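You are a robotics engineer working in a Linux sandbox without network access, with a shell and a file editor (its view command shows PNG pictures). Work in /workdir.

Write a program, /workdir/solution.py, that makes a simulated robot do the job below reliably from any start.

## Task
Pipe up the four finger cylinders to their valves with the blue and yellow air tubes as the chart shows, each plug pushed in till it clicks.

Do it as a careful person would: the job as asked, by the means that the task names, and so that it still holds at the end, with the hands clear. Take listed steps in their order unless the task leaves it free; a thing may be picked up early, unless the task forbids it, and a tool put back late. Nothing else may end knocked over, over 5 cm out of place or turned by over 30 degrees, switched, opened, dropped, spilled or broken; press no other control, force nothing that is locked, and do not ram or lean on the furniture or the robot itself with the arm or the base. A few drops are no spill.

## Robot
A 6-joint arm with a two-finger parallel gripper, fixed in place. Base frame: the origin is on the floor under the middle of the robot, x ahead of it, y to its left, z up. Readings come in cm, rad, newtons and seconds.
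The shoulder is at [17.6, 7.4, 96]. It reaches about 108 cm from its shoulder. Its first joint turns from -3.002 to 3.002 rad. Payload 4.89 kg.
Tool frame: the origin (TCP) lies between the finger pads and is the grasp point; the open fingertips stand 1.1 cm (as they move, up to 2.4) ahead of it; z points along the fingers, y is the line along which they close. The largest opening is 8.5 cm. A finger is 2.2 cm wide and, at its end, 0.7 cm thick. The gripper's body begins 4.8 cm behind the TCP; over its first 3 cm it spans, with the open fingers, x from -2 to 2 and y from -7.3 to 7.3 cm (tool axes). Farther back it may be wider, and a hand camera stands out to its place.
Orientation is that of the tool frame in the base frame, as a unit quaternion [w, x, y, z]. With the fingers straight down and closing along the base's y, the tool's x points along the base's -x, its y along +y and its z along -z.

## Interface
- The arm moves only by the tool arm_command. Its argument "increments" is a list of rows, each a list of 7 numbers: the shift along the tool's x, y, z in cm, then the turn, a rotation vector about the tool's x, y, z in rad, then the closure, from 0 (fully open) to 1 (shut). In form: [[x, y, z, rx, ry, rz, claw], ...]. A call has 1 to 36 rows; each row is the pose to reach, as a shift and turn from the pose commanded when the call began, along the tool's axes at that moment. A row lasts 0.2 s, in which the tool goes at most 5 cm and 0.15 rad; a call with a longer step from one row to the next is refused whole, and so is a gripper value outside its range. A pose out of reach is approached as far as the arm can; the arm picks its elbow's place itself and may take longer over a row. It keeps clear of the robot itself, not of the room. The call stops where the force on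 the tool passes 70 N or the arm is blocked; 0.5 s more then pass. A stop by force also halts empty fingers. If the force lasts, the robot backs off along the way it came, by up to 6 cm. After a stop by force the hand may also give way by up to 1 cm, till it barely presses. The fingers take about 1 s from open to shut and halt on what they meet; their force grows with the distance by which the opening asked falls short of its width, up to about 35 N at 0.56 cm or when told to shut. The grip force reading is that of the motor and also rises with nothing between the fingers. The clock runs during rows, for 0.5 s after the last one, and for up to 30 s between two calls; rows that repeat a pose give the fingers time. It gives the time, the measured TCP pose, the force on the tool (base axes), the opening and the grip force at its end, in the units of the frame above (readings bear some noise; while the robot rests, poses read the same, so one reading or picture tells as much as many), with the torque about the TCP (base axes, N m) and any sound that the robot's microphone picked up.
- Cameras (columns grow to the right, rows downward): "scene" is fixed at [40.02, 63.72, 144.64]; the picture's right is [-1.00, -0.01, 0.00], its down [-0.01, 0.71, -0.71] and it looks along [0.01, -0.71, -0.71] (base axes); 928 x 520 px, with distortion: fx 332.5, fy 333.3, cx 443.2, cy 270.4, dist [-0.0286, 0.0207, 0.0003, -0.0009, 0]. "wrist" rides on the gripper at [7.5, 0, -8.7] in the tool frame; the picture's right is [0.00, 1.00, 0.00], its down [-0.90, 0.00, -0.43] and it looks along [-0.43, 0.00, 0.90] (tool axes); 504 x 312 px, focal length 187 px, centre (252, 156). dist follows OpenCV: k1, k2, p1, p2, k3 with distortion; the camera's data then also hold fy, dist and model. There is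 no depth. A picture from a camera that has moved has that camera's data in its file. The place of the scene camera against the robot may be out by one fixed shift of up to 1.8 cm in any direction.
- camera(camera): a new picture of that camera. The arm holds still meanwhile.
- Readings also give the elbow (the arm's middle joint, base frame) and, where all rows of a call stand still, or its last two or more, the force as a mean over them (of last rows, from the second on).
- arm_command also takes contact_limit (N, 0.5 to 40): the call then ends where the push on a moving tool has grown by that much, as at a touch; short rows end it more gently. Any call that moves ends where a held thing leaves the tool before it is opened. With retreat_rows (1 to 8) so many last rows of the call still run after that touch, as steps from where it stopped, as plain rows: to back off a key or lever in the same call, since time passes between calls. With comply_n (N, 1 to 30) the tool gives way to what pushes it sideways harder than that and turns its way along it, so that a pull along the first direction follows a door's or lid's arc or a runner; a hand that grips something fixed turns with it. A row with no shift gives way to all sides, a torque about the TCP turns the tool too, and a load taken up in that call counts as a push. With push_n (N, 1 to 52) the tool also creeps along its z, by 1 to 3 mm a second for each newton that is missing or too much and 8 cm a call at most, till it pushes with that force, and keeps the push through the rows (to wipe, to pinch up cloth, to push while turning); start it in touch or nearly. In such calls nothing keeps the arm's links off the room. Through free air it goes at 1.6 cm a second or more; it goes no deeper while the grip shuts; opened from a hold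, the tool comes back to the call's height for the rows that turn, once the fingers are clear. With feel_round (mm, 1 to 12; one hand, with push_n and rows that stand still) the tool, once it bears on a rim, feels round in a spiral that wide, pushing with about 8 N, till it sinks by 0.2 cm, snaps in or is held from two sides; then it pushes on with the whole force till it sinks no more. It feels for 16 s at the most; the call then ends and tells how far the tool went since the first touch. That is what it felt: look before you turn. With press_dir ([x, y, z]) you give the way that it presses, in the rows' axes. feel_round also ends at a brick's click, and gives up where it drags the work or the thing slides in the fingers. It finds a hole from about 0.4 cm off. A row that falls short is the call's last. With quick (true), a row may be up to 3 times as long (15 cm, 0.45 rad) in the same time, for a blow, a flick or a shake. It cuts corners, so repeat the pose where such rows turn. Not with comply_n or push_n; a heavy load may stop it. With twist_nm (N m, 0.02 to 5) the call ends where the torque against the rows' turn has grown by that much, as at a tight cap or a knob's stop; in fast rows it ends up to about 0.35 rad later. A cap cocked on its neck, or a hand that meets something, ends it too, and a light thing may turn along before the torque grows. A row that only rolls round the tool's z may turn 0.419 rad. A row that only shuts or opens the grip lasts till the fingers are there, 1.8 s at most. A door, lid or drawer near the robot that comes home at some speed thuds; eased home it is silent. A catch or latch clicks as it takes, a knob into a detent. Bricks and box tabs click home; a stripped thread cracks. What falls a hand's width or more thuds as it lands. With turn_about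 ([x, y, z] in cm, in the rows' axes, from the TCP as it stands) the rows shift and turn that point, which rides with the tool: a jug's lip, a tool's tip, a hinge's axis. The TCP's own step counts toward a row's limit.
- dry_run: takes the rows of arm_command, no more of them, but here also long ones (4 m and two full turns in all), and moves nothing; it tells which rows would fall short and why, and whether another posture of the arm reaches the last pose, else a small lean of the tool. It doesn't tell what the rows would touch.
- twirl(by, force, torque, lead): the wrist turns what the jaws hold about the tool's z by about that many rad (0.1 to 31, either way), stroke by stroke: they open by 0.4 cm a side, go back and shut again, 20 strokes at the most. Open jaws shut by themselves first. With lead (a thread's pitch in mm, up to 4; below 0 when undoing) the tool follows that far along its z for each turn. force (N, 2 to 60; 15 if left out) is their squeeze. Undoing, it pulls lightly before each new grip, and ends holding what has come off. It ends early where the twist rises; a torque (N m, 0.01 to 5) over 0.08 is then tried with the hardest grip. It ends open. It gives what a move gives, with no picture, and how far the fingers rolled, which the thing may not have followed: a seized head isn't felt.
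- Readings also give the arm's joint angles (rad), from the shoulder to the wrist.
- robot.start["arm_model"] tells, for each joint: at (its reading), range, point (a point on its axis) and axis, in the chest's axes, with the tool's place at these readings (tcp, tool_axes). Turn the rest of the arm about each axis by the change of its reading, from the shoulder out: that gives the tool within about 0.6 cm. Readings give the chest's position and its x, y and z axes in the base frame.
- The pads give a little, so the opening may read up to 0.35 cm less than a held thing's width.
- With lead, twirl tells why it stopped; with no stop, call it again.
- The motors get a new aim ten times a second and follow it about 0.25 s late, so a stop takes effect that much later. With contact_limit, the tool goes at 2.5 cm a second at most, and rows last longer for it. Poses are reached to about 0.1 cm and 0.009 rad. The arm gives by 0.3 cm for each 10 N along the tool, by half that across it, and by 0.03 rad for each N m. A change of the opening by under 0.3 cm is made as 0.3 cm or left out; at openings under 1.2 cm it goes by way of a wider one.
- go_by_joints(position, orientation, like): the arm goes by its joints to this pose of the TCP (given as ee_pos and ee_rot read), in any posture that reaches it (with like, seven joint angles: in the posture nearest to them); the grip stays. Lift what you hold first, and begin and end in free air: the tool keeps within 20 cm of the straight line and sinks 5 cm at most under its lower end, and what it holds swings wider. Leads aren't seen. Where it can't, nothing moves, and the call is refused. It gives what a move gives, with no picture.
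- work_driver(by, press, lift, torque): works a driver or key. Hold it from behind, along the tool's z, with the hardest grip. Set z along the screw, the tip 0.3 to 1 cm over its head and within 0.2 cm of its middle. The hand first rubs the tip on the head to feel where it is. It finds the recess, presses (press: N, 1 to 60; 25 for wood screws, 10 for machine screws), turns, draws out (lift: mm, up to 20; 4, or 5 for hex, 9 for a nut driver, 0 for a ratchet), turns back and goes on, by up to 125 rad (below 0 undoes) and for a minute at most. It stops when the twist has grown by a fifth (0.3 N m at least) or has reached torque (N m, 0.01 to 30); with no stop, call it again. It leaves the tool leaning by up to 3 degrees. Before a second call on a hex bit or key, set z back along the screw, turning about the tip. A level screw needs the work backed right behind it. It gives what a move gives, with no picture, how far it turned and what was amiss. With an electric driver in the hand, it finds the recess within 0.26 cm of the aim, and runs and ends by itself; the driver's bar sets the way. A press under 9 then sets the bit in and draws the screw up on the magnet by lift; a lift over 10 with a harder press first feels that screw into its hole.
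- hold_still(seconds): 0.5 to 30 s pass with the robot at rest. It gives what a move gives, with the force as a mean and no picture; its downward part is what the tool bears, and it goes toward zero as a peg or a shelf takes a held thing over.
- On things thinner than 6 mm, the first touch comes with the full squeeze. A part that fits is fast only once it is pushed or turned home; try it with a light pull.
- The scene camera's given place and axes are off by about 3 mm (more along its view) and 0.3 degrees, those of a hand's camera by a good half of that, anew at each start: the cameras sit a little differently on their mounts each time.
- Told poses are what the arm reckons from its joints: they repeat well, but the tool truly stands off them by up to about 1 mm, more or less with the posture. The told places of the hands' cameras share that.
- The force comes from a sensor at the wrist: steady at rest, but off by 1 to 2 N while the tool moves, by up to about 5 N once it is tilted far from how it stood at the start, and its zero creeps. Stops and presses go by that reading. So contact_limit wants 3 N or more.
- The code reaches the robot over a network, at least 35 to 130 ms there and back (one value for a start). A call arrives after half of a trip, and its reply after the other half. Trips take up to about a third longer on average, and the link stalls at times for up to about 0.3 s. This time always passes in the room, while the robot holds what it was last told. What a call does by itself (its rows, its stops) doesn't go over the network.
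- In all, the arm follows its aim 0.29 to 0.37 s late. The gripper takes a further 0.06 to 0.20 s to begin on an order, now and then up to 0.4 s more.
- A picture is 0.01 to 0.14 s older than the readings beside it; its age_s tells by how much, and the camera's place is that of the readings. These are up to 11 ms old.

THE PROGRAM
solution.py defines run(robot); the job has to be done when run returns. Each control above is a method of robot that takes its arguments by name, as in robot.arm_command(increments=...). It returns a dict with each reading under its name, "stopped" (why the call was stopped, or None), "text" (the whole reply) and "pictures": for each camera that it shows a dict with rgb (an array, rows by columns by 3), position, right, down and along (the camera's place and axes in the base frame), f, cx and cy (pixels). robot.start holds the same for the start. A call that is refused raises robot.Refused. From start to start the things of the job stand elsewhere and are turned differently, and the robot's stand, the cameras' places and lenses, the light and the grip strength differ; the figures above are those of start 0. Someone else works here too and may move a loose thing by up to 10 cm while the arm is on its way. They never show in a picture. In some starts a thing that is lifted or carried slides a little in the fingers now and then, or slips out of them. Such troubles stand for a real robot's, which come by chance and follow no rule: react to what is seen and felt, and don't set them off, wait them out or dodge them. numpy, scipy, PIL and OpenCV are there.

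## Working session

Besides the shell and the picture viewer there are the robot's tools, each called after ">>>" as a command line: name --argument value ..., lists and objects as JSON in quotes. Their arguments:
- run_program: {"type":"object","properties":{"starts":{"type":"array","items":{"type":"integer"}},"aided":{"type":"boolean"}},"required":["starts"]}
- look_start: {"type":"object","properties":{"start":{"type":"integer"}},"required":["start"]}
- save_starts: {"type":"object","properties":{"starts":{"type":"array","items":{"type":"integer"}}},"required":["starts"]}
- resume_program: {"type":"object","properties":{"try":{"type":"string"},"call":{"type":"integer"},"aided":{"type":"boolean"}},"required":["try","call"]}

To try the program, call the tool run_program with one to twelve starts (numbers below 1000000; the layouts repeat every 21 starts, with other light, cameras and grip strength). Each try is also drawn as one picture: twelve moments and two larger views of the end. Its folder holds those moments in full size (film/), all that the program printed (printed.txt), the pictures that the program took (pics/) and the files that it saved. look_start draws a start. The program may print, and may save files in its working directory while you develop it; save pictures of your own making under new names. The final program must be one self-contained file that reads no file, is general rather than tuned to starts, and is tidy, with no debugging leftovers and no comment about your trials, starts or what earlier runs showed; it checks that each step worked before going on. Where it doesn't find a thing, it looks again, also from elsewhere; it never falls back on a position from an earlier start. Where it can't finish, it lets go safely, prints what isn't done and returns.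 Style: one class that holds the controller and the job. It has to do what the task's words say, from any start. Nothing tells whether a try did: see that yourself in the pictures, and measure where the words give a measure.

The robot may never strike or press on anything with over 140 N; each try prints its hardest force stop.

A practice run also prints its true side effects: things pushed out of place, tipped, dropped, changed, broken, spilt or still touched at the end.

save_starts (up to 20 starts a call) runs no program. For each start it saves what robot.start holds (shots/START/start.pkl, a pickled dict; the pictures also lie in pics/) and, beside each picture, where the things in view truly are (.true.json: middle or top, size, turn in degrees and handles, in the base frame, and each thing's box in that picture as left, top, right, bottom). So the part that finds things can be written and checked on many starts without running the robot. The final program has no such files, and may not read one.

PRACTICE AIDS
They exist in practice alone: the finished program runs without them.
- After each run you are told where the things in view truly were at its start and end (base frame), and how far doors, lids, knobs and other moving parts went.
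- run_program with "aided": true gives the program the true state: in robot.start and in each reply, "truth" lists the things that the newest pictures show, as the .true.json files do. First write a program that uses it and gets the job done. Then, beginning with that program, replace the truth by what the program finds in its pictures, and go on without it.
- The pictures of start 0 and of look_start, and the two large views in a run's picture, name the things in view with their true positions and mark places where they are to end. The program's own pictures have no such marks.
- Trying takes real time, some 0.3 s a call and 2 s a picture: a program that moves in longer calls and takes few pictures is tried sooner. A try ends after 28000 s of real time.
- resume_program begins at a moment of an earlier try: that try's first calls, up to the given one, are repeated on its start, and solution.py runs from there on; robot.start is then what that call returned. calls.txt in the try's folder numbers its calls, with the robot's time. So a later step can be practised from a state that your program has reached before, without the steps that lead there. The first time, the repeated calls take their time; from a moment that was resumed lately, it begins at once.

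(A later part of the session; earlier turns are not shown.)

```bash
cd /workdir; ls; wc -l src/* dev/*.py; cat src/a_head.py src/b_move.py
```

```text
dev
pics
runs
shots
solution.py
src
src_v1
src_v2
start0
tmp
   232 src/a_head.py
   111 src/b_move.py
   485 src/c_see.py
   234 src/d_plan.py
   509 src/e_job.py
    50 dev/base.py
     7 dev/build.py
    30 dev/evalpairs.py
    35 dev/evalplugs.py
    16 dev/exp_lift.py
    18 dev/geo.py
    12 dev/mont.py
    46 dev/off.py
   123 dev/wrap.py
  1908 total
"""Pipe four finger cylinders to their valves with blue and yellow air tubes.

The hand camera finds the plate, the chart and the plugs. A plug is taken by its
barrel with the hand leaning along it, stood upright over its port and pushed in
till the microphone hears it snap. Lengths are in cm, angles in rad.
"""
from functools import lru_cache
from itertools import combinations, groupby, permutations, product
from types import SimpleNamespace

import cv2
import numpy as np
from scipy import ndimage
from scipy.optimize import least_squares
from scipy.spatial.distance import cdist
from scipy.spatial.transform import Rotation

UP = np.array([0.0, 0.0, 1.0])
TABLE = 74.0

# The plate's frame: origin on the table under its middle, x to the rear, y to the left.
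VALVE_Y = (9.6, 3.2, -3.2, -9.6)
CYLINDER_Y = (12.6, 4.2, -4.2, -12.6)
PORTS = {}
for index in range(4):
    PORTS["1234"[index], "blue"] = np.array([-11.6, VALVE_Y[index], 7.35])
    PORTS["1234"[index], "yellow"] = np.array([-7.6, VALVE_Y[index], 7.35])
    PORTS["ABCD"[index], "blue"] = np.array([0.7, CYLINDER_Y[index], 7.0])
    PORTS["ABCD"[index], "yellow"] = np.array([8.0, CYLINDER_Y[index], 7.0])
# Blocks that stand on the table: x from, x to, y of the middle, half width, top, shade.
BLOCKS = [(-17.0, 17.0, 0.0, 17.5, 0.8, 0.8), (-13.1, -6.1, 0.0, 12.2, 2.6, 0.6),
          (-12.1, -9.0, 13.6, 1.4, 2.4, None), (-12.1, -9.0, -13.9, 1.7, 2.4, None)]
for index in range(4):
    BLOCKS += [(-13.1, -6.1, VALVE_Y[index], 1.3, 5.6, 0.55),
               (-15.8, -13.1, VALVE_Y[index], 1.35, 5.9, 0.1),
               (-15.5, -13.4, VALVE_Y[index], 1.05, 5.92, 0.85),
               (-0.7, 1.8, CYLINDER_Y[index], 2.0, 5.1, 0.2),
               (1.8, 6.8, CYLINDER_Y[index], 1.9, 5.0, 0.7),
               (6.8, 9.3, CYLINDER_Y[index], 2.0, 5.1, 0.2),
               (9.3, 12.6, CYLINDER_Y[index], 0.8, 3.8, None),
               (12.6, 14.2, CYLINDER_Y[index], 1.1, 6.5, 0.1)]
BLOCKS += [(x - 0.8, x + 0.8, y, 0.8, z, None) for x, y, z in PORTS.values()]
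TABLE_FRONT, TABLE_BACK, TABLE_SIDE = -23.0, 48.0, 70.0

# The chart: its size and slope, and its blue dots from its lower left corner.
CHART_SIZE, CHART_DRAWING = (42.4, 30.3), 32.0
CHART_SLOPE = np.radians(60.0)
CHART_VALVES = np.array([[x, 5.9] for x in (6.55, 11.55, 16.6, 21.6)])
CHART_CYLINDERS = np.array([[x, 16.2] for x in (4.15, 10.75, 17.35, 23.95)])

# A plug along its axis, from its middle towards its tip: from, to, radius.
STEM, NUT, BARREL = (0.55, 1.9, 0.29), (0.05, 0.55, 0.74), (-1.95, 0.05, 0.7)
BOOT, TUBE = (-2.45, -1.95, 0.32), (-3.6, -2.45, 0.2)
TIP, SEAT_DEPTH, PLUG_WIDTH = 1.95, 1.15, 1.4
TUBE_LENGTH, TUBE_WIDTH, TUBE_STEP = 35.2, 0.4, 0.8
ARCH_HEIGHT, HOIST_HEIGHT = 26.0, 40.0

# The arm: first axis, sideways offset of the wrist, links, joint ranges.
ARM_BASE = np.array([6.0, 0.0, 96.0])
WRIST_OFFSET, UPPER_ARM, FOREARM, WRIST_LINK, HAND_LENGTH = 13.4, 42.5, 39.2, 10.0, 24.2
JOINT_LOW = np.array([-2.9, -1.6, 0.2, -1.05, 0.3, -2.97])
JOINT_HIGH = np.array([2.9, 1.9, 2.78, 4.65, 2.84, 2.97])
CAMERA_PLACE = np.array([7.5, 0.0, -8.7])
CAMERA_AXES = np.array([[0.0, 1.0, 0.0], [-0.903, 0.0, -0.43], [-0.43, 0.0, 0.903]])
SIGHT = 52.0  # Farther off, a plug shows too small to be measured.
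FULL_OPENING, PICK_OPENING, RELEASE_OPENING = 8.5, 3.0, 2.5


def unit(vector):
    vector = np.asarray(vector, float)
    return vector / np.maximum(np.linalg.norm(vector, axis=-1, keepdims=True), 1e-9)


def level(vector):
    """The direction of a vector as seen from above."""
    return unit(vector * np.array([1.0, 1.0, 0.0]))


def turn(rotation_vector):
    return Rotation.from_rotvec(rotation_vector).as_matrix()


def heading(angle):
    return np.array([np.cos(angle), np.sin(angle), 0.0])


def frame(z, x):
    """The axes (columns) with this z and with x as near as may be to the given one."""
    z = unit(z)
    x = unit(x - z * np.dot(x, z))
    return np.column_stack([x, np.cross(z, x), z])


def angle_between(a, b):
    return np.arccos(np.clip(np.dot(unit(a), unit(b)), -1.0, 1.0))


def ramp(value, low, high):
    return np.clip((value - low) / (high - low), 0.0, 1.0)


def posture(position, axes, slack=0.0):
    """The joint angles (elbow up) for a tool pose and the arm's joint places, or None."""
    wrist = position - HAND_LENGTH * axes[:, 2]
    x, y, _ = wrist - ARM_BASE
    if np.hypot(x, y) < WRIST_OFFSET + 5.0:
        return None
    pan = np.arctan2(y, x) - np.arcsin(WRIST_OFFSET / np.hypot(x, y))
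    out, across = heading(pan), heading(pan + np.pi / 2)
    link = unit(np.cross(axes[:, 2], across))
    knuckle = wrist - WRIST_LINK * link
    far, high = (knuckle - ARM_BASE) @ out, knuckle[2] - ARM_BASE[2]
    cosine = (far ** 2 + high ** 2 - UPPER_ARM ** 2 - FOREARM ** 2) / (2 * UPPER_ARM * FOREARM)
    if abs(cosine) > 1.0:
        return None
    bend = np.arccos(cosine)
    lift = np.arctan2(far, high) - np.arctan2(FOREARM * np.sin(bend), UPPER_ARM + FOREARM * cosine)
    joints = np.array([pan, lift, bend, lift + bend + np.arctan2(link[2], link @ out),
                       np.arccos(axes[:, 2] @ across),
                       np.arctan2(np.cross(axes[:, 0], link) @ axes[:, 2], -link @ axes[:, 0])])
    if np.any(joints < JOINT_LOW - slack) or np.any(joints > JOINT_HIGH + slack):
        return None
    elbow = ARM_BASE + UPPER_ARM * (out * np.sin(lift) + UP * np.cos(lift))
    return SimpleNamespace(joints=joints, wrist=wrist, knuckle=knuckle, elbow=elbow, across=across)


def fingertip(opening):
    """How far the fingertips stand ahead of the TCP."""
    return np.sqrt(5.715 ** 2 - (opening / 2 - 0.49) ** 2) - 3.25


def hand_bars(opening):
    """The jaws' parts as bars in the tool's y-z plane: two ends, half thickness, half width."""
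    tip, half = fingertip(opening), opening / 2
    swing = np.arcsin(3.76 / 5.715) - np.arcsin((half - 0.49) / 5.715)
    joint = (3.06 + 3.17 * np.cos(swing - 0.12), -8.3 + 3.17 * np.sin(swing - 0.12))
    pivot, heel = (half + 0.78, tip - 4.5), (half + 2.57, tip - 5.1)
    bars = [((half + 0.36, tip - 0.36), (half + 0.36, tip - 3.9), 0.36, 1.1),
            ((half + 0.75, tip - 2.2), (half + 0.95, tip - 4.2), 0.4, 0.8),
            (pivot, heel, 0.65, 1.35), ((1.27, -7.66), pivot, 0.62, 1.95),
            (joint, heel, 0.65, 1.35), ((3.06, -8.3), joint, 0.65, 0.8)]
    mirrored = [((-a[0], a[1]), (-b[0], b[1]), thick, wide) for a, b, thick, wide in bars]
    return bars + mirrored + [((-1.2, -5.6), (1.2, -5.6), 0.8, 1.7), ((-2.4, -8.2), (2.4, -8.2), 1.3, 2.0)]


@lru_cache
def hand_balls(opening):
    """Balls (x, y, z, radius) in the tool frame that stand for the hand and its camera."""
    balls = []
    for start, end, thick, wide in hand_bars(opening):
        count = int(np.hypot(*np.subtract(end, start)) / (1.8 * thick)) + 2
        side = max(wide - 0.8 * thick, 0.0)
        balls += [(x, y, z, thick) for y, z in np.linspace(start, end, count) for x in (-side, 0.0, side)]
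    balls += [(0.0, 0.0, z, 4.0) for z in (-12.0, -15.0, -18.0, -21.0, -24.0)] + [(0.0, 0.0, -26.5, 4.2)]
    balls += [(x, y, -10.0, 1.3) for x, y in 2.6 * np.array([heading(a)[:2] for a in np.arange(8) * np.pi / 4])]
    balls += [(-4.6, y, z, 1.3) for y in (-1.2, 1.2) for z in (-9.2, -11.4)]
    balls += [(8.1, y, -9.9, 1.9) for y in (-0.7, 0.7)] + [(4.6, 0.0, -11.8, 0.7), (5.8, 0.0, -11.2, 0.7)]
    return np.array(balls)


def aimed(camera, direction, yaw, above):
    """The tool pose that has the camera here and this direction so far above the middle of its picture."""
    axes = frame(direction, -heading(yaw)) @ frame(CAMERA_AXES[2] - above * CAMERA_AXES[1], np.array([1.0, 0.0, 0.0])).T
    return camera - axes @ CAMERA_PLACE, axes


def between(start, end, step, swing):
    """Poses along the straight way from one pose to another, without the first."""
    rotation = Rotation.from_matrix(start[1].T @ end[1]).as_rotvec()
    count = int(max(np.linalg.norm(end[0] - start[0]) / step, np.linalg.norm(rotation) / swing)) + 1
    shares = np.arange(1, count + 1)[:, None] / count
    return list(zip(start[0] + shares * (end[0] - start[0]), start[1] @ turn(shares * rotation)))


def directions_around(count):
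    """Directions spread evenly over the sphere, from the top down."""
    turns = np.arange(count)
    rise = 1.0 - (2 * turns + 1) / count
    flat = np.sqrt(1.0 - rise ** 2)
    return np.column_stack([flat * np.cos(2.39996 * turns), flat * np.sin(2.39996 * turns), rise])


def project(view, points):
    """Pixel places (column, row) and depths of points."""
    local = (points - view.position) @ view.axes.T
    depth = np.maximum(local[..., 2], 1e-3)
    return view.centre + view.focal * local[..., :2] / depth[..., None], depth


def rays(view, pixels):
    local = (np.asarray(pixels, float) - view.centre) / view.focal
    return unit(np.concatenate([local, np.ones_like(local[..., :1])], -1) @ view.axes)


def on_level(view, pixels, height):
    directions = rays(view, pixels)
    return view.position + directions * ((height - view.position[2]) / np.minimum(directions[..., 2:], -0.05))


def sample(image, pixels):
    """An image's values at pixel places, zero outside it."""
    flat = pixels.reshape(-1, 2)
    values = ndimage.map_coordinates(image, [flat[:, 1], flat[:, 0]], order=1, mode="constant")
    return values.reshape(pixels.shape[:-1])


def plug_cover(patch, shifts, axes, blur):
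    """How far each ray of a patch sees a plug's coloured and its brass parts, for several poses of it."""
    cosine = axes @ patch.directions.T
    sine = np.sqrt(np.maximum(1.0 - cosine ** 2, 1e-4))
    aside = np.abs(axes @ patch.moments.T - np.cross(axes, shifts) @ patch.directions.T) / sine
    station = (axes @ patch.feet.T - (axes * shifts).sum(axis=1, keepdims=True)
               + cosine * (shifts @ patch.directions.T)) / sine ** 2
    covers = []
    for start, end, radius in (BARREL, BOOT, TUBE, STEM, NUT):
        chord = np.sqrt(np.maximum(radius ** 2 - aside ** 2, 0.0))
        inside = np.minimum(station - start, end - station) * sine
        cap = radius - np.sqrt(aside ** 2 + (np.minimum(inside, 0.0) / (np.abs(cosine) + 2e-3)) ** 2)
        margin = np.minimum(radius - aside, np.maximum(inside + chord * np.abs(cosine), cap))
        covers.append(0.5 + 0.5 * np.tanh(margin / blur))
    plastic, brass = np.max(covers[:3], axis=0), np.max(covers[3:], axis=0)
    in_front = 0.5 + 0.5 * np.tanh(((station - NUT[0]) * sine - chord * cosine) / blur)
    share = brass * (1.0 - plastic * (1.0 - in_front))
    return np.minimum(plastic + brass, 1.0) - share, share


class Setback(Exception):
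    """A step of the job did not work."""


class Piper:
    """The controller and the job."""

    def __init__(self, robot):
        self.robot = robot
        self.opening = FULL_OPENING
        self.mount_error = np.zeros(6)
        self.partner = {}
        self.filled = []
        self.plugs, self.strays = [], {}
        self.setbacks = 0
        self.held = None
        self.sounds, self.checked = [], 0
        self.random = np.random.default_rng(0)
        self.note(robot.start)
        self.open_view = self.make_view(robot.start["pictures"]["wrist"], FULL_OPENING)

    # ------------------------------------------------------------------ moving

    def note(self, reply):
        w, x, y, z = reply["ee_rot"]
        self.position = np.array(reply["ee_pos"], float)
        self.axes = Rotation.from_quat([x, y, z, w]).as_matrix()
        self.force = np.array(reply["force"], float)
        self.torque = 100.0 * np.array(reply["wrist_torque"], float)
        self.width = reply["grip_width"]
        self.sounds.append(str(reply.get("heard", "")))
        return reply.get("stopped")

    def command(self, rows, **options):
        """Send rows of shifts and turns with the present grip; tell why the call stopped, if it did."""
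        claw = 1.0 - self.opening / FULL_OPENING
        options = {name: np.asarray(value).tolist() for name, value in options.items() if value is not None}
        try:
            return self.note(self.robot.arm_command(increments=[[*map(float, row), claw] for row in rows], **options))
        except self.robot.Refused as refusal:
            raise Setback(f"a move was refused: {refusal}") from refusal

    def follow(self, poses, limit=None):
        """Run the tool through poses that lie a row apart; tell why it stopped, if it did."""
        for first in range(0, len(poses), 22):
            rows = [[*(position - self.position) @ self.axes, *Rotation.from_matrix(self.axes.T @ axes).as_rotvec()]
                    for position, axes in poses[first:first + 22]]
            stopped = self.command(rows, contact_limit=limit)
            if stopped:
                return stopped
        return None

    def glide(self, position, axes=None, step=4.0, limit=None):
        """Go straight to a pose."""
        goal = position, self.axes if axes is None else axes
        return self.follow(between((self.position, self.axes), goal, step, 0.125), limit)

    def settle(self, position, axes):
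        """Take out what a move left between the tool and its pose."""
        for _ in range(2):
            if np.linalg.norm(position - self.position) > 0.07 or np.abs(axes - self.axes).max() > 0.012:
                self.glide(position, axes, 1.0)

        self.opening = opening
        self.command([np.zeros(6)] * 2)

    def travel(self, position, axes, anchor=None, wary=False):
        """Go to a pose round whatever is in the way; where tubes may catch go gently, and give way to them."""
        way = self.plan_way(position, axes, anchor)
        if way is None:
            raise Setback("there is no free way")
        wary = bool(wary or self.held or self.heard("pop", self.checked))
        trail, limit = [(self.position, self.axes)] + way.poses, 7.0 + min(2.0 * np.linalg.norm(axes - self.axes), 3.0)
        for guarded, steps in groupby(range(len(way.poses)), lambda k: wary or any(way.risks[max(k - 1, 0):k + 2])):
            if self.follow([way.poses[k] for k in steps], limit if guarded else None):
                reached = np.argmin([np.linalg.norm(p - self.position) + 10.0 * np.linalg.norm(a - self.axes) for p, a in trail])
                self.glide(*trail[max(reached - 2, 0)], 1.0)
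                raise Setback("the hand met something on its way")

    def back_off(self, distance):
        """Draw the hand back along its fingers, as far as it is free to go."""
        for way in (-self.axes[:, 2], unit(UP - self.axes[:, 2]), unit(ARM_BASE + 20.0 * UP - self.position)):
            for length in (distance, 0.6 * distance):
                if self.clearance(self.position + length * way, self.axes, self.opening) > 0.3:
                    if self.glide(self.position + length * way, step=0.5, limit=7.0):
                        self.glide(self.position - 1.5 * way, step=0.5)
                    return

    def rise(self):
        """Lift the hand over the tubes' arches, stepping aside from a tube that catches on it."""
        start, axes = self.position, self.axes
        lift = max(TABLE + ARCH_HEIGHT + 2.0 - start[2], 0.0) * UP
        tops = [start + lift - inward * level(start - ARM_BASE) for inward in (0.0, 6.0, 12.0, 18.0)]
        top = next((place for place in tops if self.clearance(place, axes, self.opening) > 2.0), start)
        for aside in np.array([(0, 0, 0), (0, 6, 0), (0, -6, 0), (5, 0, 0), (-6, 0, 0)]) @ axes.T:
            try:
                self.travel(start + aside, axes, wary=True)
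                self.travel(top + aside, axes, wary=True)
                return
            except Setback:
                continue
        self.glide(top, axes, 0.5, 30.0)

    def look_at(self, target, offset, yaw=0.0):
        """A picture of a place from about this offset, or None where the hand can't get there."""
        for position, axes in self.view_poses(target, np.asarray(offset, float), yaw):
            try:
                self.travel(position, axes)
            except Setback:
                continue
            return self.picture()
        return None

    def picture(self):
        return self.make_view(self.robot.camera(camera="wrist")["pictures"]["wrist"], self.width)
```

```bash
cd /workdir; cat dev/wrap.py dev/build.py dev/off.py tmp/edit.py
```

```text
import os, time, pickle, traceback, copy
np.set_printoptions(precision=2, suppress=True, linewidth=200)


class Counting:
    def __init__(s, robot):
        s.clock = 0
        s.r, s.n, s.start, s.Refused, s.last, s.truth = robot, 0, robot.start, robot.Refused, robot.start, []
    def __getattr__(s, name):
        def call(**kw):
            s.n += 1
            s.last = getattr(s.r, name)(**kw)
            if name == 'camera':
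                s.truth = s.last.get('truth') or []
                p = s.last['pictures'][kw['camera']]
                cv2.imwrite(f'v_{s.n:04d}.png', p['rgb'][:, :, ::-1])
                pickle.dump({k: v for k, v in p.items() if k != 'rgb'}, open(f'v_{s.n:04d}.pkl', 'wb'))
            s.clock = s.last.get('clock', s.clock)
            return s.last
        return call


class Dev(Piper):
    def __init__(s, robot):
        s.f = open('log.txt', 'w'); s.t0 = time.time(); s.k = 0; s.side = 0; s.pushes = []
        s.number = int(os.getcwd().split('start')[-1].split('_')[0]) if 'start' in os.getcwd() else 0
        super().__init__(Counting(robot))
    def log(s, *a):
        print(f"{s.robot.n} {s.robot.clock:.0f}s", *a, file=s.f, flush=True)
    def err(s, colour, middle, axis):
        T = [t for t in s.robot.truth if t['name'] == colour + ' tube plug']
        if not T: return ''
        t = min(T, key=lambda t: np.linalg.norm(middle - t['centre']))
        if np.linalg.norm(middle - t['centre']) > 2: return ''
        tilt = np.degrees(np.arccos(abs(axis[2])))
        return f"err{middle - t['centre']} tilt {tilt:.0f}/{t.get('tilt', 0)}"
    def pl(s, p):
        return f"{p.colour[0]}{np.round(s.to_plate(p.middle), 1)}y{np.degrees(np.arctan2(p.axis[1], p.axis[0])):.0f}p{np.degrees(np.arcsin(p.axis[2])):.0f}"
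    def picture(s):
        v = super().picture(); v.n = s.robot.n; v.opening = s.width; v.truth = s.robot.truth; v.tool = (s.position, s.axes)
        return v
    def dump(s, kind, views, **more):
        state = {k: copy.deepcopy(getattr(s, k, None)) for k in ('plate_origin', 'plate_axes', 'mount_error', 'filled', 'chart_corner', 'chart_axes', 'position', 'axes', 'opening', 'held', 'width')}
        state['plugs'] = [dict(vars(p), steps=None, mate=next((i for i, q in enumerate(s.plugs) if q is getattr(p, 'mate', None)), None)) for p in s.plugs]
        pickle.dump(dict(state=state, views=[(v.n, v.opening, v.truth, v.tool) for v in views], **more), open(f'd_{s.robot.n:04d}_{kind}.pkl', 'wb'))
    def command(s, rows, **o):
        st = super().command(rows, **o)
        h = s.robot.last.get('heard')
        if h or (st and not o.get('feel_round') and o.get('contact_limit') != 5.0): s.log('  !', h, str(st)[:60], 'F', s.force, np.round(s.to_plate(s.position), 1) if hasattr(s, 'plate_axes') else '')
        if o.get('push_n') and s.held is not None: s.pushes.append(f"{'f' if o.get('feel_round') else int(np.degrees(rows[-1][4]))}:{s.depth_in(s.port):.2f}")
        return st
    def calibrate(s, views):
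        r = super().calibrate(views); s.log('calib', r[0], round(r[1], 2), s.plate_origin, s.mount_error * [1, 1, 1, 57, 57, 57]); s.dump('calib', views); return r
    def read_chart(s, v):
        r = super().read_chart(v); s.log('chart', ''.join(r[0].values()), round(r[1], 2), s.to_plate(s.chart_corner)); return r
    def take_stock(s, views):
        t = time.process_time(); super().take_stock(views)
        nm = lambda p: '-' if p is None else p.port[0] + p.colour[0] if p.port else str(next((i for i, q in enumerate(s.plugs) if q is p), '?'))
        s.log('stock', len(views), f'{time.process_time() - t:.0f}s', ' '.join(nm(p) + (':' + s.pl(p) + f'f{p.fit:.2f}' if not p.port else '') + '>' + nm(p.mate) + f'm{p.margin:.0f}' for p in s.plugs if not (p.port and p.mate and p.mate.port)))
        s.dump('stock', views, side=s.side)
    def search(s, ports, side):
        s.side = side; s.log('SEARCH', ports, 'filled', len(s.filled)); return super().search(ports, side)
    def refit(s, plug, views):
        before = dict(colour=plug.colour, middle=plug.middle.copy(), axis=plug.axis.copy())
        s.dump('refit', views, plug=before)
        f = s.fit_plug(views, plug.colour, plug.middle, plug.axis, [o for o in s.plugs if o is not plug and o.port is None], (0.5, 0.5))
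        if f: s.log('refit', s.pl(f), f'{f.fit:.2f} {f.last_fit:.2f} n{f.seen}', s.err(f.colour, f.middle, f.axis))
        super().refit(plug, views)
    def pinch(s, grip):
        s.log('pinch', np.round(s.to_plate(grip.position), 1), f'cost {grip.cost:.2f} lying {grip.lying} z', grip.axes[:, 2])
        try: super().pinch(grip)
        finally: s.log('pinched', s.width, np.round(s.to_plate(s.position), 2))
    def fetch(s, plugs, side, anchor):
        s.log('fetch', *[s.pl(p) for p in plugs]); super().fetch(plugs, side, anchor)
    def check_ports(s):
        before = list(s.filled); real = s.fit_plug; got = []; seen = []
        def fit(views, colour, middle, axis, *a):
            r = real(views, colour, middle, axis, *a); seen[:] = views
            got.append('None' if r is None else f'{r.fit:.2f}n{r.seen}d{np.linalg.norm(r.middle - middle):.2f}'); return r
        s.fit_plug = fit
        try: super().check_ports()
        finally: del s.fit_plug
        s.log('check_ports', len(before), len(s.filled), [p for p in before if p not in s.filled], *got); s.dump('ports', seen, before=before)
    def pick(s, grip, views):
        s.log('pick', s.pl(grip.plug), f'slant {np.degrees(grip.slant):.0f} cost {grip.cost:.2f} z', grip.axes[:, 2], 'held', grip.held.middle)
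        super().pick(grip, views)
    def check_hold(s):
        real = s.picture; got = []
        s.picture = lambda: (got.append(real()), got[-1])[1]
        try: r = super().check_hold()
        finally: del s.picture
        h = s.held; s.dump('hold', got)
        m, a = s.position + s.axes @ h.middle, s.axes @ h.axis
        s.log('hold', s.width, s.robot.last.get('grasp_force'), s.err(h.colour, m, a), '| fit', *(() if r is None else (f'{r.fit:.2f}', (r.middle - m) @ s.axes, f'{np.degrees(np.cross(a, r.axis) @ s.axes[:, 1]):.0f}', s.err(h.colour, r.middle, r.axis))))
        return r
    def enter(s, port, yaw, shift):
        s.port, s.pushes = port, []
        r = super().enter(port, yaw, shift); s.log('enter', port, f'yaw {np.degrees(yaw):.0f}', r is not None, f'{s.depth_in(port):.2f}', *s.pushes, (s.position + s.axes @ s.tip() - s.from_plate(PORTS[port]))[:2]); s.pushes = []
        return r
    def push_home(s, port, rest):
        r = super().push_home(port, rest); s.log('push', r, *s.pushes); return r
    def lay_down(s, side, anchor):
        s.log('lay_down'); super().lay_down(side, anchor)
    def let_go(s):
        if s.held is not None and s.position[2] < TABLE + 7.5: s.log('laid', s.pl(SimpleNamespace(colour='x', middle=s.position + s.axes @ s.held.middle, axis=s.axes @ s.held.axis)))
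        super().let_go()
    def report(s, ports, setback):
        s.log('SETBACK', ports, setback); s.k += 1
        if s.k >= MAX_SETBACKS: raise KeyboardInterrupt
    def pipe(s, *a):
        if len(s.filled) >= MAX_FILLED: raise KeyboardInterrupt
        return super().pipe(*a)


def run(robot):
    d = Dev(robot)
    try: d.run()
    except KeyboardInterrupt: pass
    except Exception: d.log(traceback.format_exc()); print('CRASH')
    d.log('END filled', len(d.filled), 'setbacks', d.k, f'real {time.time() - d.t0:.0f}s cpu {time.process_time():.0f}s')
    print('filled', len(d.filled), 'setbacks', d.k)
import sys
s=''.join(open(f'/workdir/src/{n}.py').read() for n in ('a_head','b_move','c_see','d_plan','e_job'))
open('/workdir/tmp/clean.py','w').write(s)
if len(sys.argv)>1:
    s=s[:s.index('\n\ndef run(robot):')]+open('/workdir/dev/wrap.py').read()+f'\nMAX_FILLED, MAX_SETBACKS = {sys.argv[1]}, {sys.argv[2]}\n'
compile(s,'solution.py','exec')
open('/workdir/solution.py','w').write(s)
import sys,pickle,time,json,glob,os
exec(''.join(open(f'/workdir/src/{n}.py').read() for n in ('a_head','b_move','c_see','d_plan','e_job')))
np.set_printoptions(precision=2,suppress=True,linewidth=200)
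START=pickle.load(open('/workdir/shots/0/start.pkl','rb'))
def picture(d,n):
    c=pickle.load(open(f'{d}/v_{n:04d}.pkl','rb')); c['rgb']=cv2.imread(f'{d}/v_{n:04d}.png')[:,:,::-1]; return c
def load(f,views=True):
    D=pickle.load(open(f,'rb')); P=Piper(SimpleNamespace(start=START))
    for k,v in D['state'].items(): setattr(P,k,v)
    P.plugs=[SimpleNamespace(**p) for p in P.plugs]
    for p in P.plugs: p.mate=None if p.mate is None else P.plugs[p.mate]
    P.partner={}
    for c in ('blue','yellow'):
        for a,b in ('1B','2A','3D','4C'): P.partner[a,c]=(b,c); P.partner[b,c]=(a,c)
    V=[]
    for n,o,t,tool in D['views'] if views else ():
        v=P.make_view(picture(os.path.dirname(f),n),o); v.truth=t; v.tool=tool; v.n=n; V.append(v)
    return P,V,D
def overlay(P,v,sc=1.0,img=None):
    im=cv2.resize(np.ascontiguousarray((v.rgb if img is None else img)[:,:,::-1]).astype(np.uint8),None,fx=sc,fy=sc,interpolation=cv2.INTER_CUBIC)
    px=lambda c:((project(v,np.array(c))[0].clip(-2000,2000)+.5)*sc*16).astype(np.int32)
    for i,p in enumerate(P.plugs):
        col=(0,0,255) if p.colour=='blue' else (255,0,255)
        if len(getattr(p,'tube',[]))>1:
            for q in px(p.tube): cv2.circle(im,tuple(q),12,col,-1,cv2.LINE_AA,4)
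        if not p.port:
            a,b=px([p.middle-2*p.axis,p.middle+2*p.axis]); cv2.line(im,tuple(a),tuple(b),(0,0,0),1,cv2.LINE_AA,4); cv2.putText(im,str(i),tuple(b//16),0,.4,(255,255,255),1)
    cv2.putText(im,str(v.n),(3,14),0,.5,(0,0,255),1)
    return im
def grid(ims,cols,out='/workdir/tmp/a.png'):
    ims=list(ims)
    while len(ims)%cols: ims.append(ims[0]*0)
    cv2.imwrite(out,np.vstack([np.hstack(ims[i:i+cols]) for i in range(0,len(ims),cols)]))
def pl(P,p): return f"{p.colour[0]}{np.round(P.to_plate(p.middle),1)}y{np.degrees(np.arctan2(p.axis[1],p.axis[0])):.0f}p{np.degrees(np.arcsin(p.axis[2])):.0f}"
if __name__=='__main__':
    ims=[]
    for f in sys.argv[1:]:
        P,V,D=load(f); ims+=[overlay(P,v) for v in V]
    grid(ims,3)
def crops(P,V,point,half=5.0,size=260,marks=True):
    ims=[]
    for v in V:
        px,d=project(v,np.array(point,float)); sc=size/(2*half*v.focal/d)
        big=overlay(P,v,sc) if marks else cv2.resize(np.ascontiguousarray(v.rgb[:,:,::-1]).astype(np.uint8),None,fx=sc,fy=sc,interpolation=cv2.INTER_CUBIC)
        ims.append(cv2.warpAffine(big,np.array([[1,0,size/2-px[0]*sc],[0,1,size/2-px[1]*sc]]),(size,size)))
    return ims
import re
def sub(f,a,b):
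    s=open(f'/workdir/src/{f}.py').read(); assert s.count(a)==1,(f,a[:60],s.count(a)); open(f'/workdir/src/{f}.py','w').write(s.replace(a,b))
def method(f,name,text):
    """replace a whole method"""
    s=open(f'/workdir/src/{f}.py').read()
    m=re.search(r'(    @staticmethod\n)?    def '+name+r'\(.*?(?=\n\n    def |\n\n    @static|\n\n    # ---|\n\n\ndef run|\n*\Z)',s,re.S); assert m,name
    open(f'/workdir/src/{f}.py','w').write(s[:m.start()]+text.strip('\n')+s[m.end():])
```

```bash
cd /workdir; cat src/c_see.py | sed -n 1,260p
```

```text
    # ------------------------------------------------------------------ pictures

    def make_view(self, picture, opening):
        """A hand picture with its colour maps and the part that the hand leaves free."""
        rgb = picture["rgb"].astype(np.float32)
        view = SimpleNamespace(rgb=rgb, focal=picture["f"], told_position=np.array(picture["position"], float),
                               told_axes=np.array([picture[k] for k in ("right", "down", "along")], float),
                               centre=np.array([picture["cx"], picture["cy"]]) - 0.5)
        self.mount(view)
        hidden = np.zeros(rgb.shape[:2], np.uint8)
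        for start, end, thick, wide in hand_bars(opening):
            corners = np.array([(x, y + thick * np.cos(a), z + thick * np.sin(a)) for x in (-wide, wide)
                                for y, z in (start, end) for a in np.arange(8) * np.pi / 4])
            local = (corners - CAMERA_PLACE) @ CAMERA_AXES.T
            pixels = view.centre + view.focal * local[:, :2] / np.maximum(local[:, 2:], 0.5)
            cv2.fillConvexPoly(hidden, cv2.convexHull(np.round(pixels).astype(np.int32)), 1)
        view.free = (1 - cv2.dilate(hidden, np.ones((5, 5), np.uint8))).astype(np.float32)
        red, green, blue = rgb.transpose(2, 0, 1)
        view.grey = rgb.mean(axis=2)
        light = rgb.max(axis=2) + 0.1 * np.median(view.grey[view.free > 0]) + 3.0
        view.green = (green - red) / light
        coolness, warmth = (blue - 0.5 * (red + green)) / light, (red - blue) / light
        usual = np.median(warmth[view.free > 0])
        ground = cv2.medianBlur((255 * ramp(warmth, -0.5, 1.0)).astype(np.uint8), 51) / 170.0 - 0.5
        view.colour = {"blue": ramp(coolness + 0.4 * usual, 0.05, 0.3).astype(np.float32),
                       "yellow": ramp(warmth - np.maximum(ground, usual), 0.12, 0.42).astype(np.float32)}
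        view.warm = ramp(warmth - usual, 0.12, 0.42).astype(np.float32)
        return view

    def mount(self, view, error=None):
        """Place a view's camera, allowing for how it sits on its mount."""
        error = self.mount_error if error is None else error
        view.position = view.told_position + error[:3] @ view.told_axes
        view.axes = turn(error[3:]) @ view.told_axes

    def from_plate(self, points):
        return self.plate_origin + np.asarray(points, float) @ self.plate_axes.T

    def to_plate(self, points):
        return (np.asarray(points, float) - self.plate_origin) @ self.plate_axes

    def set_plate(self, x, y, z, yaw):
        self.plate_origin, self.plate_axes = np.array([x, y, z]), turn(UP * yaw)

    # ------------------------------------------------------------------ the plate and the chart

    def find_plate(self, view):
        """Match the plate's pattern of light, dark and table green; tell how well it fits."""
        spots, shades = [], []
        for x, y in product(np.arange(-16.25, 16.5, 0.65), np.arange(-16.9, 17.0, 0.65)):
            over = [b for b in BLOCKS if b[0] <= x <= b[1] and abs(y - b[2]) <= b[3]]
            top = max(over, key=lambda block: block[4])
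            if top[5] is not None:
                spots.append((x, y, top[4]))
                shades.append(top[5])
        spots, shades = np.array(spots), np.array(shades) - np.mean(shades)
        along = np.linspace(-16.0, 16.0, 17)
        rim = np.array([p for t in along for p in ((-17.0, t, 0.4), (t, 17.5, 0.4), (t, -17.5, 0.4))])
        outward = np.tile([(-1.5, 0.0, 0.0), (0.0, 1.5, 0.0), (0.0, -1.5, 0.0)], (len(along), 1))

        def scores(places, yaw, blur, stride):
            def read(image, points):
                pixels = project(view, places[:, None] + points @ turn(UP * yaw).T)[0]
                return sample(image, pixels), sample(view.free, pixels)
            grey, free = read(cv2.GaussianBlur(np.log(view.grey + 8.0), (0, 0), blur), spots[::stride])
            grey = (grey - (grey * free).sum(1, keepdims=True) / (free.sum(1, keepdims=True) + 1e-6)) * free
            match = grey @ shades[::stride] / (np.linalg.norm(grey, axis=1) * np.linalg.norm(shades[::stride]) + 1e-6)
            outer, outer_free = read(view.green, rim + outward)
            inner, inner_free = read(view.green, rim - outward)
            return match + 0.5 * (np.clip((outer - inner) / 0.1, -1.0, 1.0) * outer_free * inner_free).mean(1)

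        middle = on_level(view, view.centre - (0.0, 30.0), TABLE)
        best, yaws = np.array([middle[0], middle[1], TABLE]), (-0.2, -0.1, 0.0, 0.1, 0.2)
        for span, step, blur, stride in ((30.0, 1.2, 2.0, 7), (1.5, 0.3, 0.7, 1), (0.4, 0.1, 0.5, 1)):
            shifts = np.arange(-span, span + 1e-6, step)
            places = best + np.array([(x, y, 0.0) for x in shifts for y in shifts])
            table = np.array([scores(places, yaw, blur, stride) for yaw in yaws])
            row, column = np.unravel_index(table.argmax(), table.shape)
            best, yaw = places[column], yaws[row]
            yaws = yaw + (yaws[1] - yaws[0]) * np.linspace(-0.6, 0.6, 7)
        self.set_plate(*best, yaw)
        return table.max()

    def find_mouth(self, view, port, span):
        """The pixel place of a port's dark mouth near where it is expected, or None."""
        circle = np.array([heading(a) for a in np.arange(16) * np.pi / 8])
        if sample(view.free, project(view, port + 1.2 * circle)[0]).min() < 0.99:
            return None
        middle = port
        for reach in (span, span / 6):
            shifts = np.linspace(-reach, reach, 13)
            places = middle + np.array([(x, y, 0.0) for x in shifts for y in shifts])
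            hole, ring = (np.log(sample(view.grey, project(view, places[:, None] + radius * circle)[0]) + 10.0)
                          for radius in (0.2, 0.52))
            step = ring - hole
            score = step.mean(1) - 0.7 * step.std(1) - 0.7 * hole.std(1)
            middle = places[score.argmax()]
        return project(view, middle)[0] if score.max() > 0.15 else None

    def calibrate(self, views):
        """Fit the plate's place and the camera's seat to the ports seen; tell their count and misfit."""
        spread = np.array([0.25, 0.25, 0.25, 0.005, 0.005, 0.005])
        yaw = np.arctan2(self.plate_axes[1, 0], self.plate_axes[0, 0])
        state = np.concatenate([self.plate_origin, [yaw], self.mount_error])

        def misfit(values):
            self.set_plate(*values[:4])
            for view in views:
                self.mount(view, values[4:])
            errors = [project(view, self.from_plate(ports))[0] - pixels for view, ports, pixels in sights]
            return np.concatenate([np.concatenate(errors).ravel() / 0.5, values[4:] / spread,
                                   [(values[2] - TABLE) / 0.1]])

        for span in (0.6, 0.3):
            sights = []
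            for view in views:
                found = [(port, self.find_mouth(view, self.from_plate(port), span)) for port in PORTS.values()]
                found = [pair for pair in found if pair[1] is not None]
                if found:
                    sights.append((view, *map(np.array, zip(*found))))
            if not sights:
                return 0, np.inf
            state = least_squares(misfit, state, loss="soft_l1", x_scale="jac").x
            errors = misfit(state)[:-7] * 0.5
        self.mount_error = state[4:]
        return len(errors) // 2, np.median(np.abs(errors))

    @staticmethod
    def chart_frame(x, y, yaw):
        """The chart's lower left corner and its axes: to the right, up its face, and out of its back."""
        right = heading(yaw - np.pi / 2)
        rising = heading(yaw) * np.cos(CHART_SLOPE) + UP * np.sin(CHART_SLOPE)
        corner = np.array([x, y, TABLE + 0.1]) - right * CHART_SIZE[0] / 2
        return corner, np.array([right, rising, np.cross(rising, right)])

    def find_chart(self, view):
        """Find the chart by its blue dots and its lower edge; tell how well it fits."""
        marks = np.vstack([CHART_VALVES, CHART_CYLINDERS, [(29.5, 10.4)]])
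        edge = np.column_stack([np.linspace(1.5, CHART_SIZE[0] - 1.5, 14), np.zeros(14)])
        beside = np.vstack([marks + (1.6, 0.0), marks - (1.6, 0.0)])
        best, yaws = self.from_plate([27.0, 0.0, 0.0])[:2], np.arange(-0.36, 0.37, 0.04)
        for span, step, blur in (((11.0, 24.0), 0.7, 1.2), ((0.9, 0.9), 0.15, 0.6)):
            blue = cv2.GaussianBlur(view.colour["blue"] * view.free, (0, 0), blur)
            shifts = np.array(list(product(*(np.arange(-s, s + 1e-6, step) for s in span))))
            table = []
            for yaw in yaws:
                corner, axes = self.chart_frame(*best, yaw)
                corners = corner + np.column_stack([shifts, np.zeros(len(shifts))])

                def read(image, spots):
                    return sample(image, project(view, corners[:, None] + spots @ axes[:2])[0])
                border = np.clip((read(view.green, edge - (0.0, 1.0)) - read(view.green, edge + (0.0, 1.0))) / 0.1, -1, 1)
                table.append(read(blue, marks).mean(1) - read(blue, beside).mean(1) + 0.3 * border.mean(1))
            row, column = np.unravel_index(np.argmax(table), np.shape(table))
            best, yaw = best + shifts[column], yaws[row]
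            yaws = yaw + np.linspace(-0.04, 0.04, 9)
        self.chart_corner, self.chart_axes = self.chart_frame(*best, yaw)
        return np.max(table)

    def read_chart(self, view):
        """Which cylinder each valve's line leads to, and by how much that reading beats the next."""
        steps = np.linspace(0.12, 0.88, 30)[:, None]
        blue = cv2.dilate(view.colour["blue"], np.ones((1, 2), np.uint8))
        ink = np.zeros((4, 4))
        for i, j in product(range(4), range(4)):
            line = CHART_VALVES[i] + steps * (CHART_CYLINDERS[j] - CHART_VALVES[i])
            ink[i, j] = sample(blue, project(view, self.chart_corner + line @ self.chart_axes[:2])[0]).mean()
        ranked = sorted(permutations(range(4)), key=lambda order: -ink[range(4), order].sum())
        totals = [ink[range(4), order].sum() for order in ranked[:2]]
        return {"1234"[i]: "ABCD"[j] for i, j in enumerate(ranked[0])}, (totals[0] - totals[1]) / (totals[0] + 1e-6)

    # ------------------------------------------------------------------ plugs and tubes

    def situate(self, view):
        """Add how far each pixel's ray runs free, and how each pixel votes for a tube or a barrel."""
        pixels = np.stack(np.indices(view.free.shape)[::-1], -1)
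        directions = rays(view, pixels)
        start, local = self.to_plate(view.position), directions @ self.plate_axes + 1e-9
        normal = self.chart_axes[2]
        run = (self.chart_corner - view.position) @ normal / (directions @ normal + 1e-9)
        spots = (view.position + run[..., None] * directions - self.chart_corner) @ self.chart_axes[:2].T
        on_chart = (run > 0.0) & (spots > 0.0).all(axis=-1) & (spots < CHART_SIZE).all(axis=-1)
        view.range = np.where(on_chart, run, 500.0).astype(np.float32)
        lookalike = on_chart & (spots[..., 0] < CHART_DRAWING)
        for low, high, middle, half, top, shade in self.blocks():
            bounds = np.array([(low, middle - half, 0.0), (high, middle + half, top)])
            corners = np.clip(project(view, self.from_plate(list(product(*bounds.T))))[0], 0, 2000).astype(int)
            box = slice(corners[:, 1].min(), corners[:, 1].max() + 2), slice(corners[:, 0].min(), corners[:, 0].max() + 2)
            runs = (bounds - start)[:, None, None] / local[box]
            enters, leaves = runs.min(axis=0).max(axis=-1), runs.max(axis=0).min(axis=-1)
            hit = (0.0 < enters) & (enters < np.minimum(leaves, view.range[box]))
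            view.range[box][hit], lookalike[box][hit] = enters[hit], shade is None
        view.range = cv2.erode(view.range * view.free, np.ones((2, 2), np.uint8))
        broad = cv2.morphologyEx(view.warm, cv2.MORPH_OPEN, cv2.getStructuringElement(cv2.MORPH_ELLIPSE, (21, 21)))
        doubtful = {"blue": lookalike, "yellow": lookalike | (cv2.dilate(broad, np.ones((9, 9), np.uint8)) > 0.3)}
        red, green, blue = cv2.GaussianBlur(view.rgb, (0, 0), 0.7).transpose(2, 0, 1) + 0.25 * np.median(view.grey) + 5.0
        tint = np.log((0.7 * red + 0.3 * green) / blue).astype(np.float32)
        thin = {"blue": self.thin_lines(-tint), "yellow": self.thin_lines(tint)}
        view.votes, view.sure = {}, {}
        for name, other in permutations(thin):
            view.sure[name] = np.where(doubtful[name], 0.0, view.colour[name]).astype(np.float32) * view.free
            view.votes[name] = thin[name] * ~doubtful[name] - 1.5 * (1.0 - thin[name]) * (1.0 - thin[other])
        view.votes["yellow"] *= 1.0 - broad
        return view

    @staticmethod
    def thin_lines(image):
        """The crests of the thin lines that stand out from what is round them, from 0 to 1."""
        ground = cv2.medianBlur((255 * ramp(image, -1.25, 1.25)).astype(np.uint8), 25) / 102.0 - 1.25
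        opened = cv2.morphologyEx(image, cv2.MORPH_OPEN, cv2.getStructuringElement(cv2.MORPH_ELLIPSE, (13, 13)))
        height = np.maximum(image - np.maximum(opened, ground - 0.05), 0.0).astype(np.float32)
        return ramp(height, 0.06, 0.2) * ramp(height / (cv2.dilate(height, np.ones((5, 5))) + 1e-3), 0.3, 0.85)

    @staticmethod
    def sees(view, points, sunk=0.4):
        """The pixel places of points, and whether they lie no deeper than this behind anything fixed."""
        pixels = project(view, points)[0]
        return pixels, sample(view.range, pixels) > np.linalg.norm(points - view.position, axis=-1) - sunk

    @staticmethod
    def barrel_spots(view, colour):
        """Pixel places where a colour is as broad as a plug's barrel."""
        pixels = np.stack(np.indices(view.free.shape)[::-1], -1)[::4, ::4]
        depth = project(view, on_level(view, pixels, TABLE + 2.0))[1]
        radius = cv2.resize(np.clip(0.62 * view.focal / depth, 1.5, 9.0), view.free.shape[::-1])
        sizes = np.array([1.5, 2.2, 3.2, 4.5, 6.3, 9.0])
        response = np.zeros(view.free.shape)
        for k, size in enumerate(sizes):
            grid = np.arange(-10, 11)
            disc = ramp(size - np.hypot(*np.meshgrid(grid, grid)), -0.5, 0.5)
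            weight = np.interp(radius, sizes, np.arange(len(sizes)) == k)
            response += weight * cv2.filter2D(view.sure[colour], -1, disc / disc.sum())
        response = cv2.GaussianBlur(response, (0, 0), 1.2)
        peaks = (response == ndimage.maximum_filter(response, 5)) & (response > 0.5)
        return np.argwhere(peaks)[:, ::-1]

    def barrel_support(self, views, colour, points, sunk=0.4):
        """How well barrel-sized discs round these points are filled with a colour in the views that see them."""
        ring = np.array([radius * heading(a) for radius in (0.2, 0.5) for a in np.arange(8) * np.pi / 4])
        filled, counted = [], []
        for view in views:
            pixels, visible = self.sees(view, points[:, None] + ring @ view.axes, sunk)
            filled.append(sample(view.colour[colour], pixels).mean(axis=1))
            counted.append(visible.all(axis=1) & (np.linalg.norm(points - view.position, axis=1) < SIGHT))
        filled, counted = np.array(filled), np.array(counted)
        return (filled * counted).sum(axis=0) / (counted.sum(axis=0) + 0.4)

    def plug_patch(self, views, middle, axis, others):
        """The rays that pass close by a plug but miss the others, from its middle, with the colours that they show."""
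        parts = []
        for index, view in enumerate(views):
            visible = self.sees(view, middle[None] - 0.7 * axis)[1]
            distance = np.linalg.norm(middle - view.position)
            if visible[0] and distance < SIGHT:
                spine = project(view, middle + np.outer((-3.6, 2.0), axis))[0]
                near = cv2.line(np.zeros(view.free.shape, np.uint8), *np.clip(spine, -999, 999).astype(int), 1,
                                int(3.0 * view.focal / project(view, middle)[1].clip(6.0)))
                rows, columns = np.nonzero(near & (view.range > distance - 1.5))
                if len(rows) > 2500:
                    rows, columns = (values[(rows + columns) % 2 == 0] for values in (rows, columns))
```

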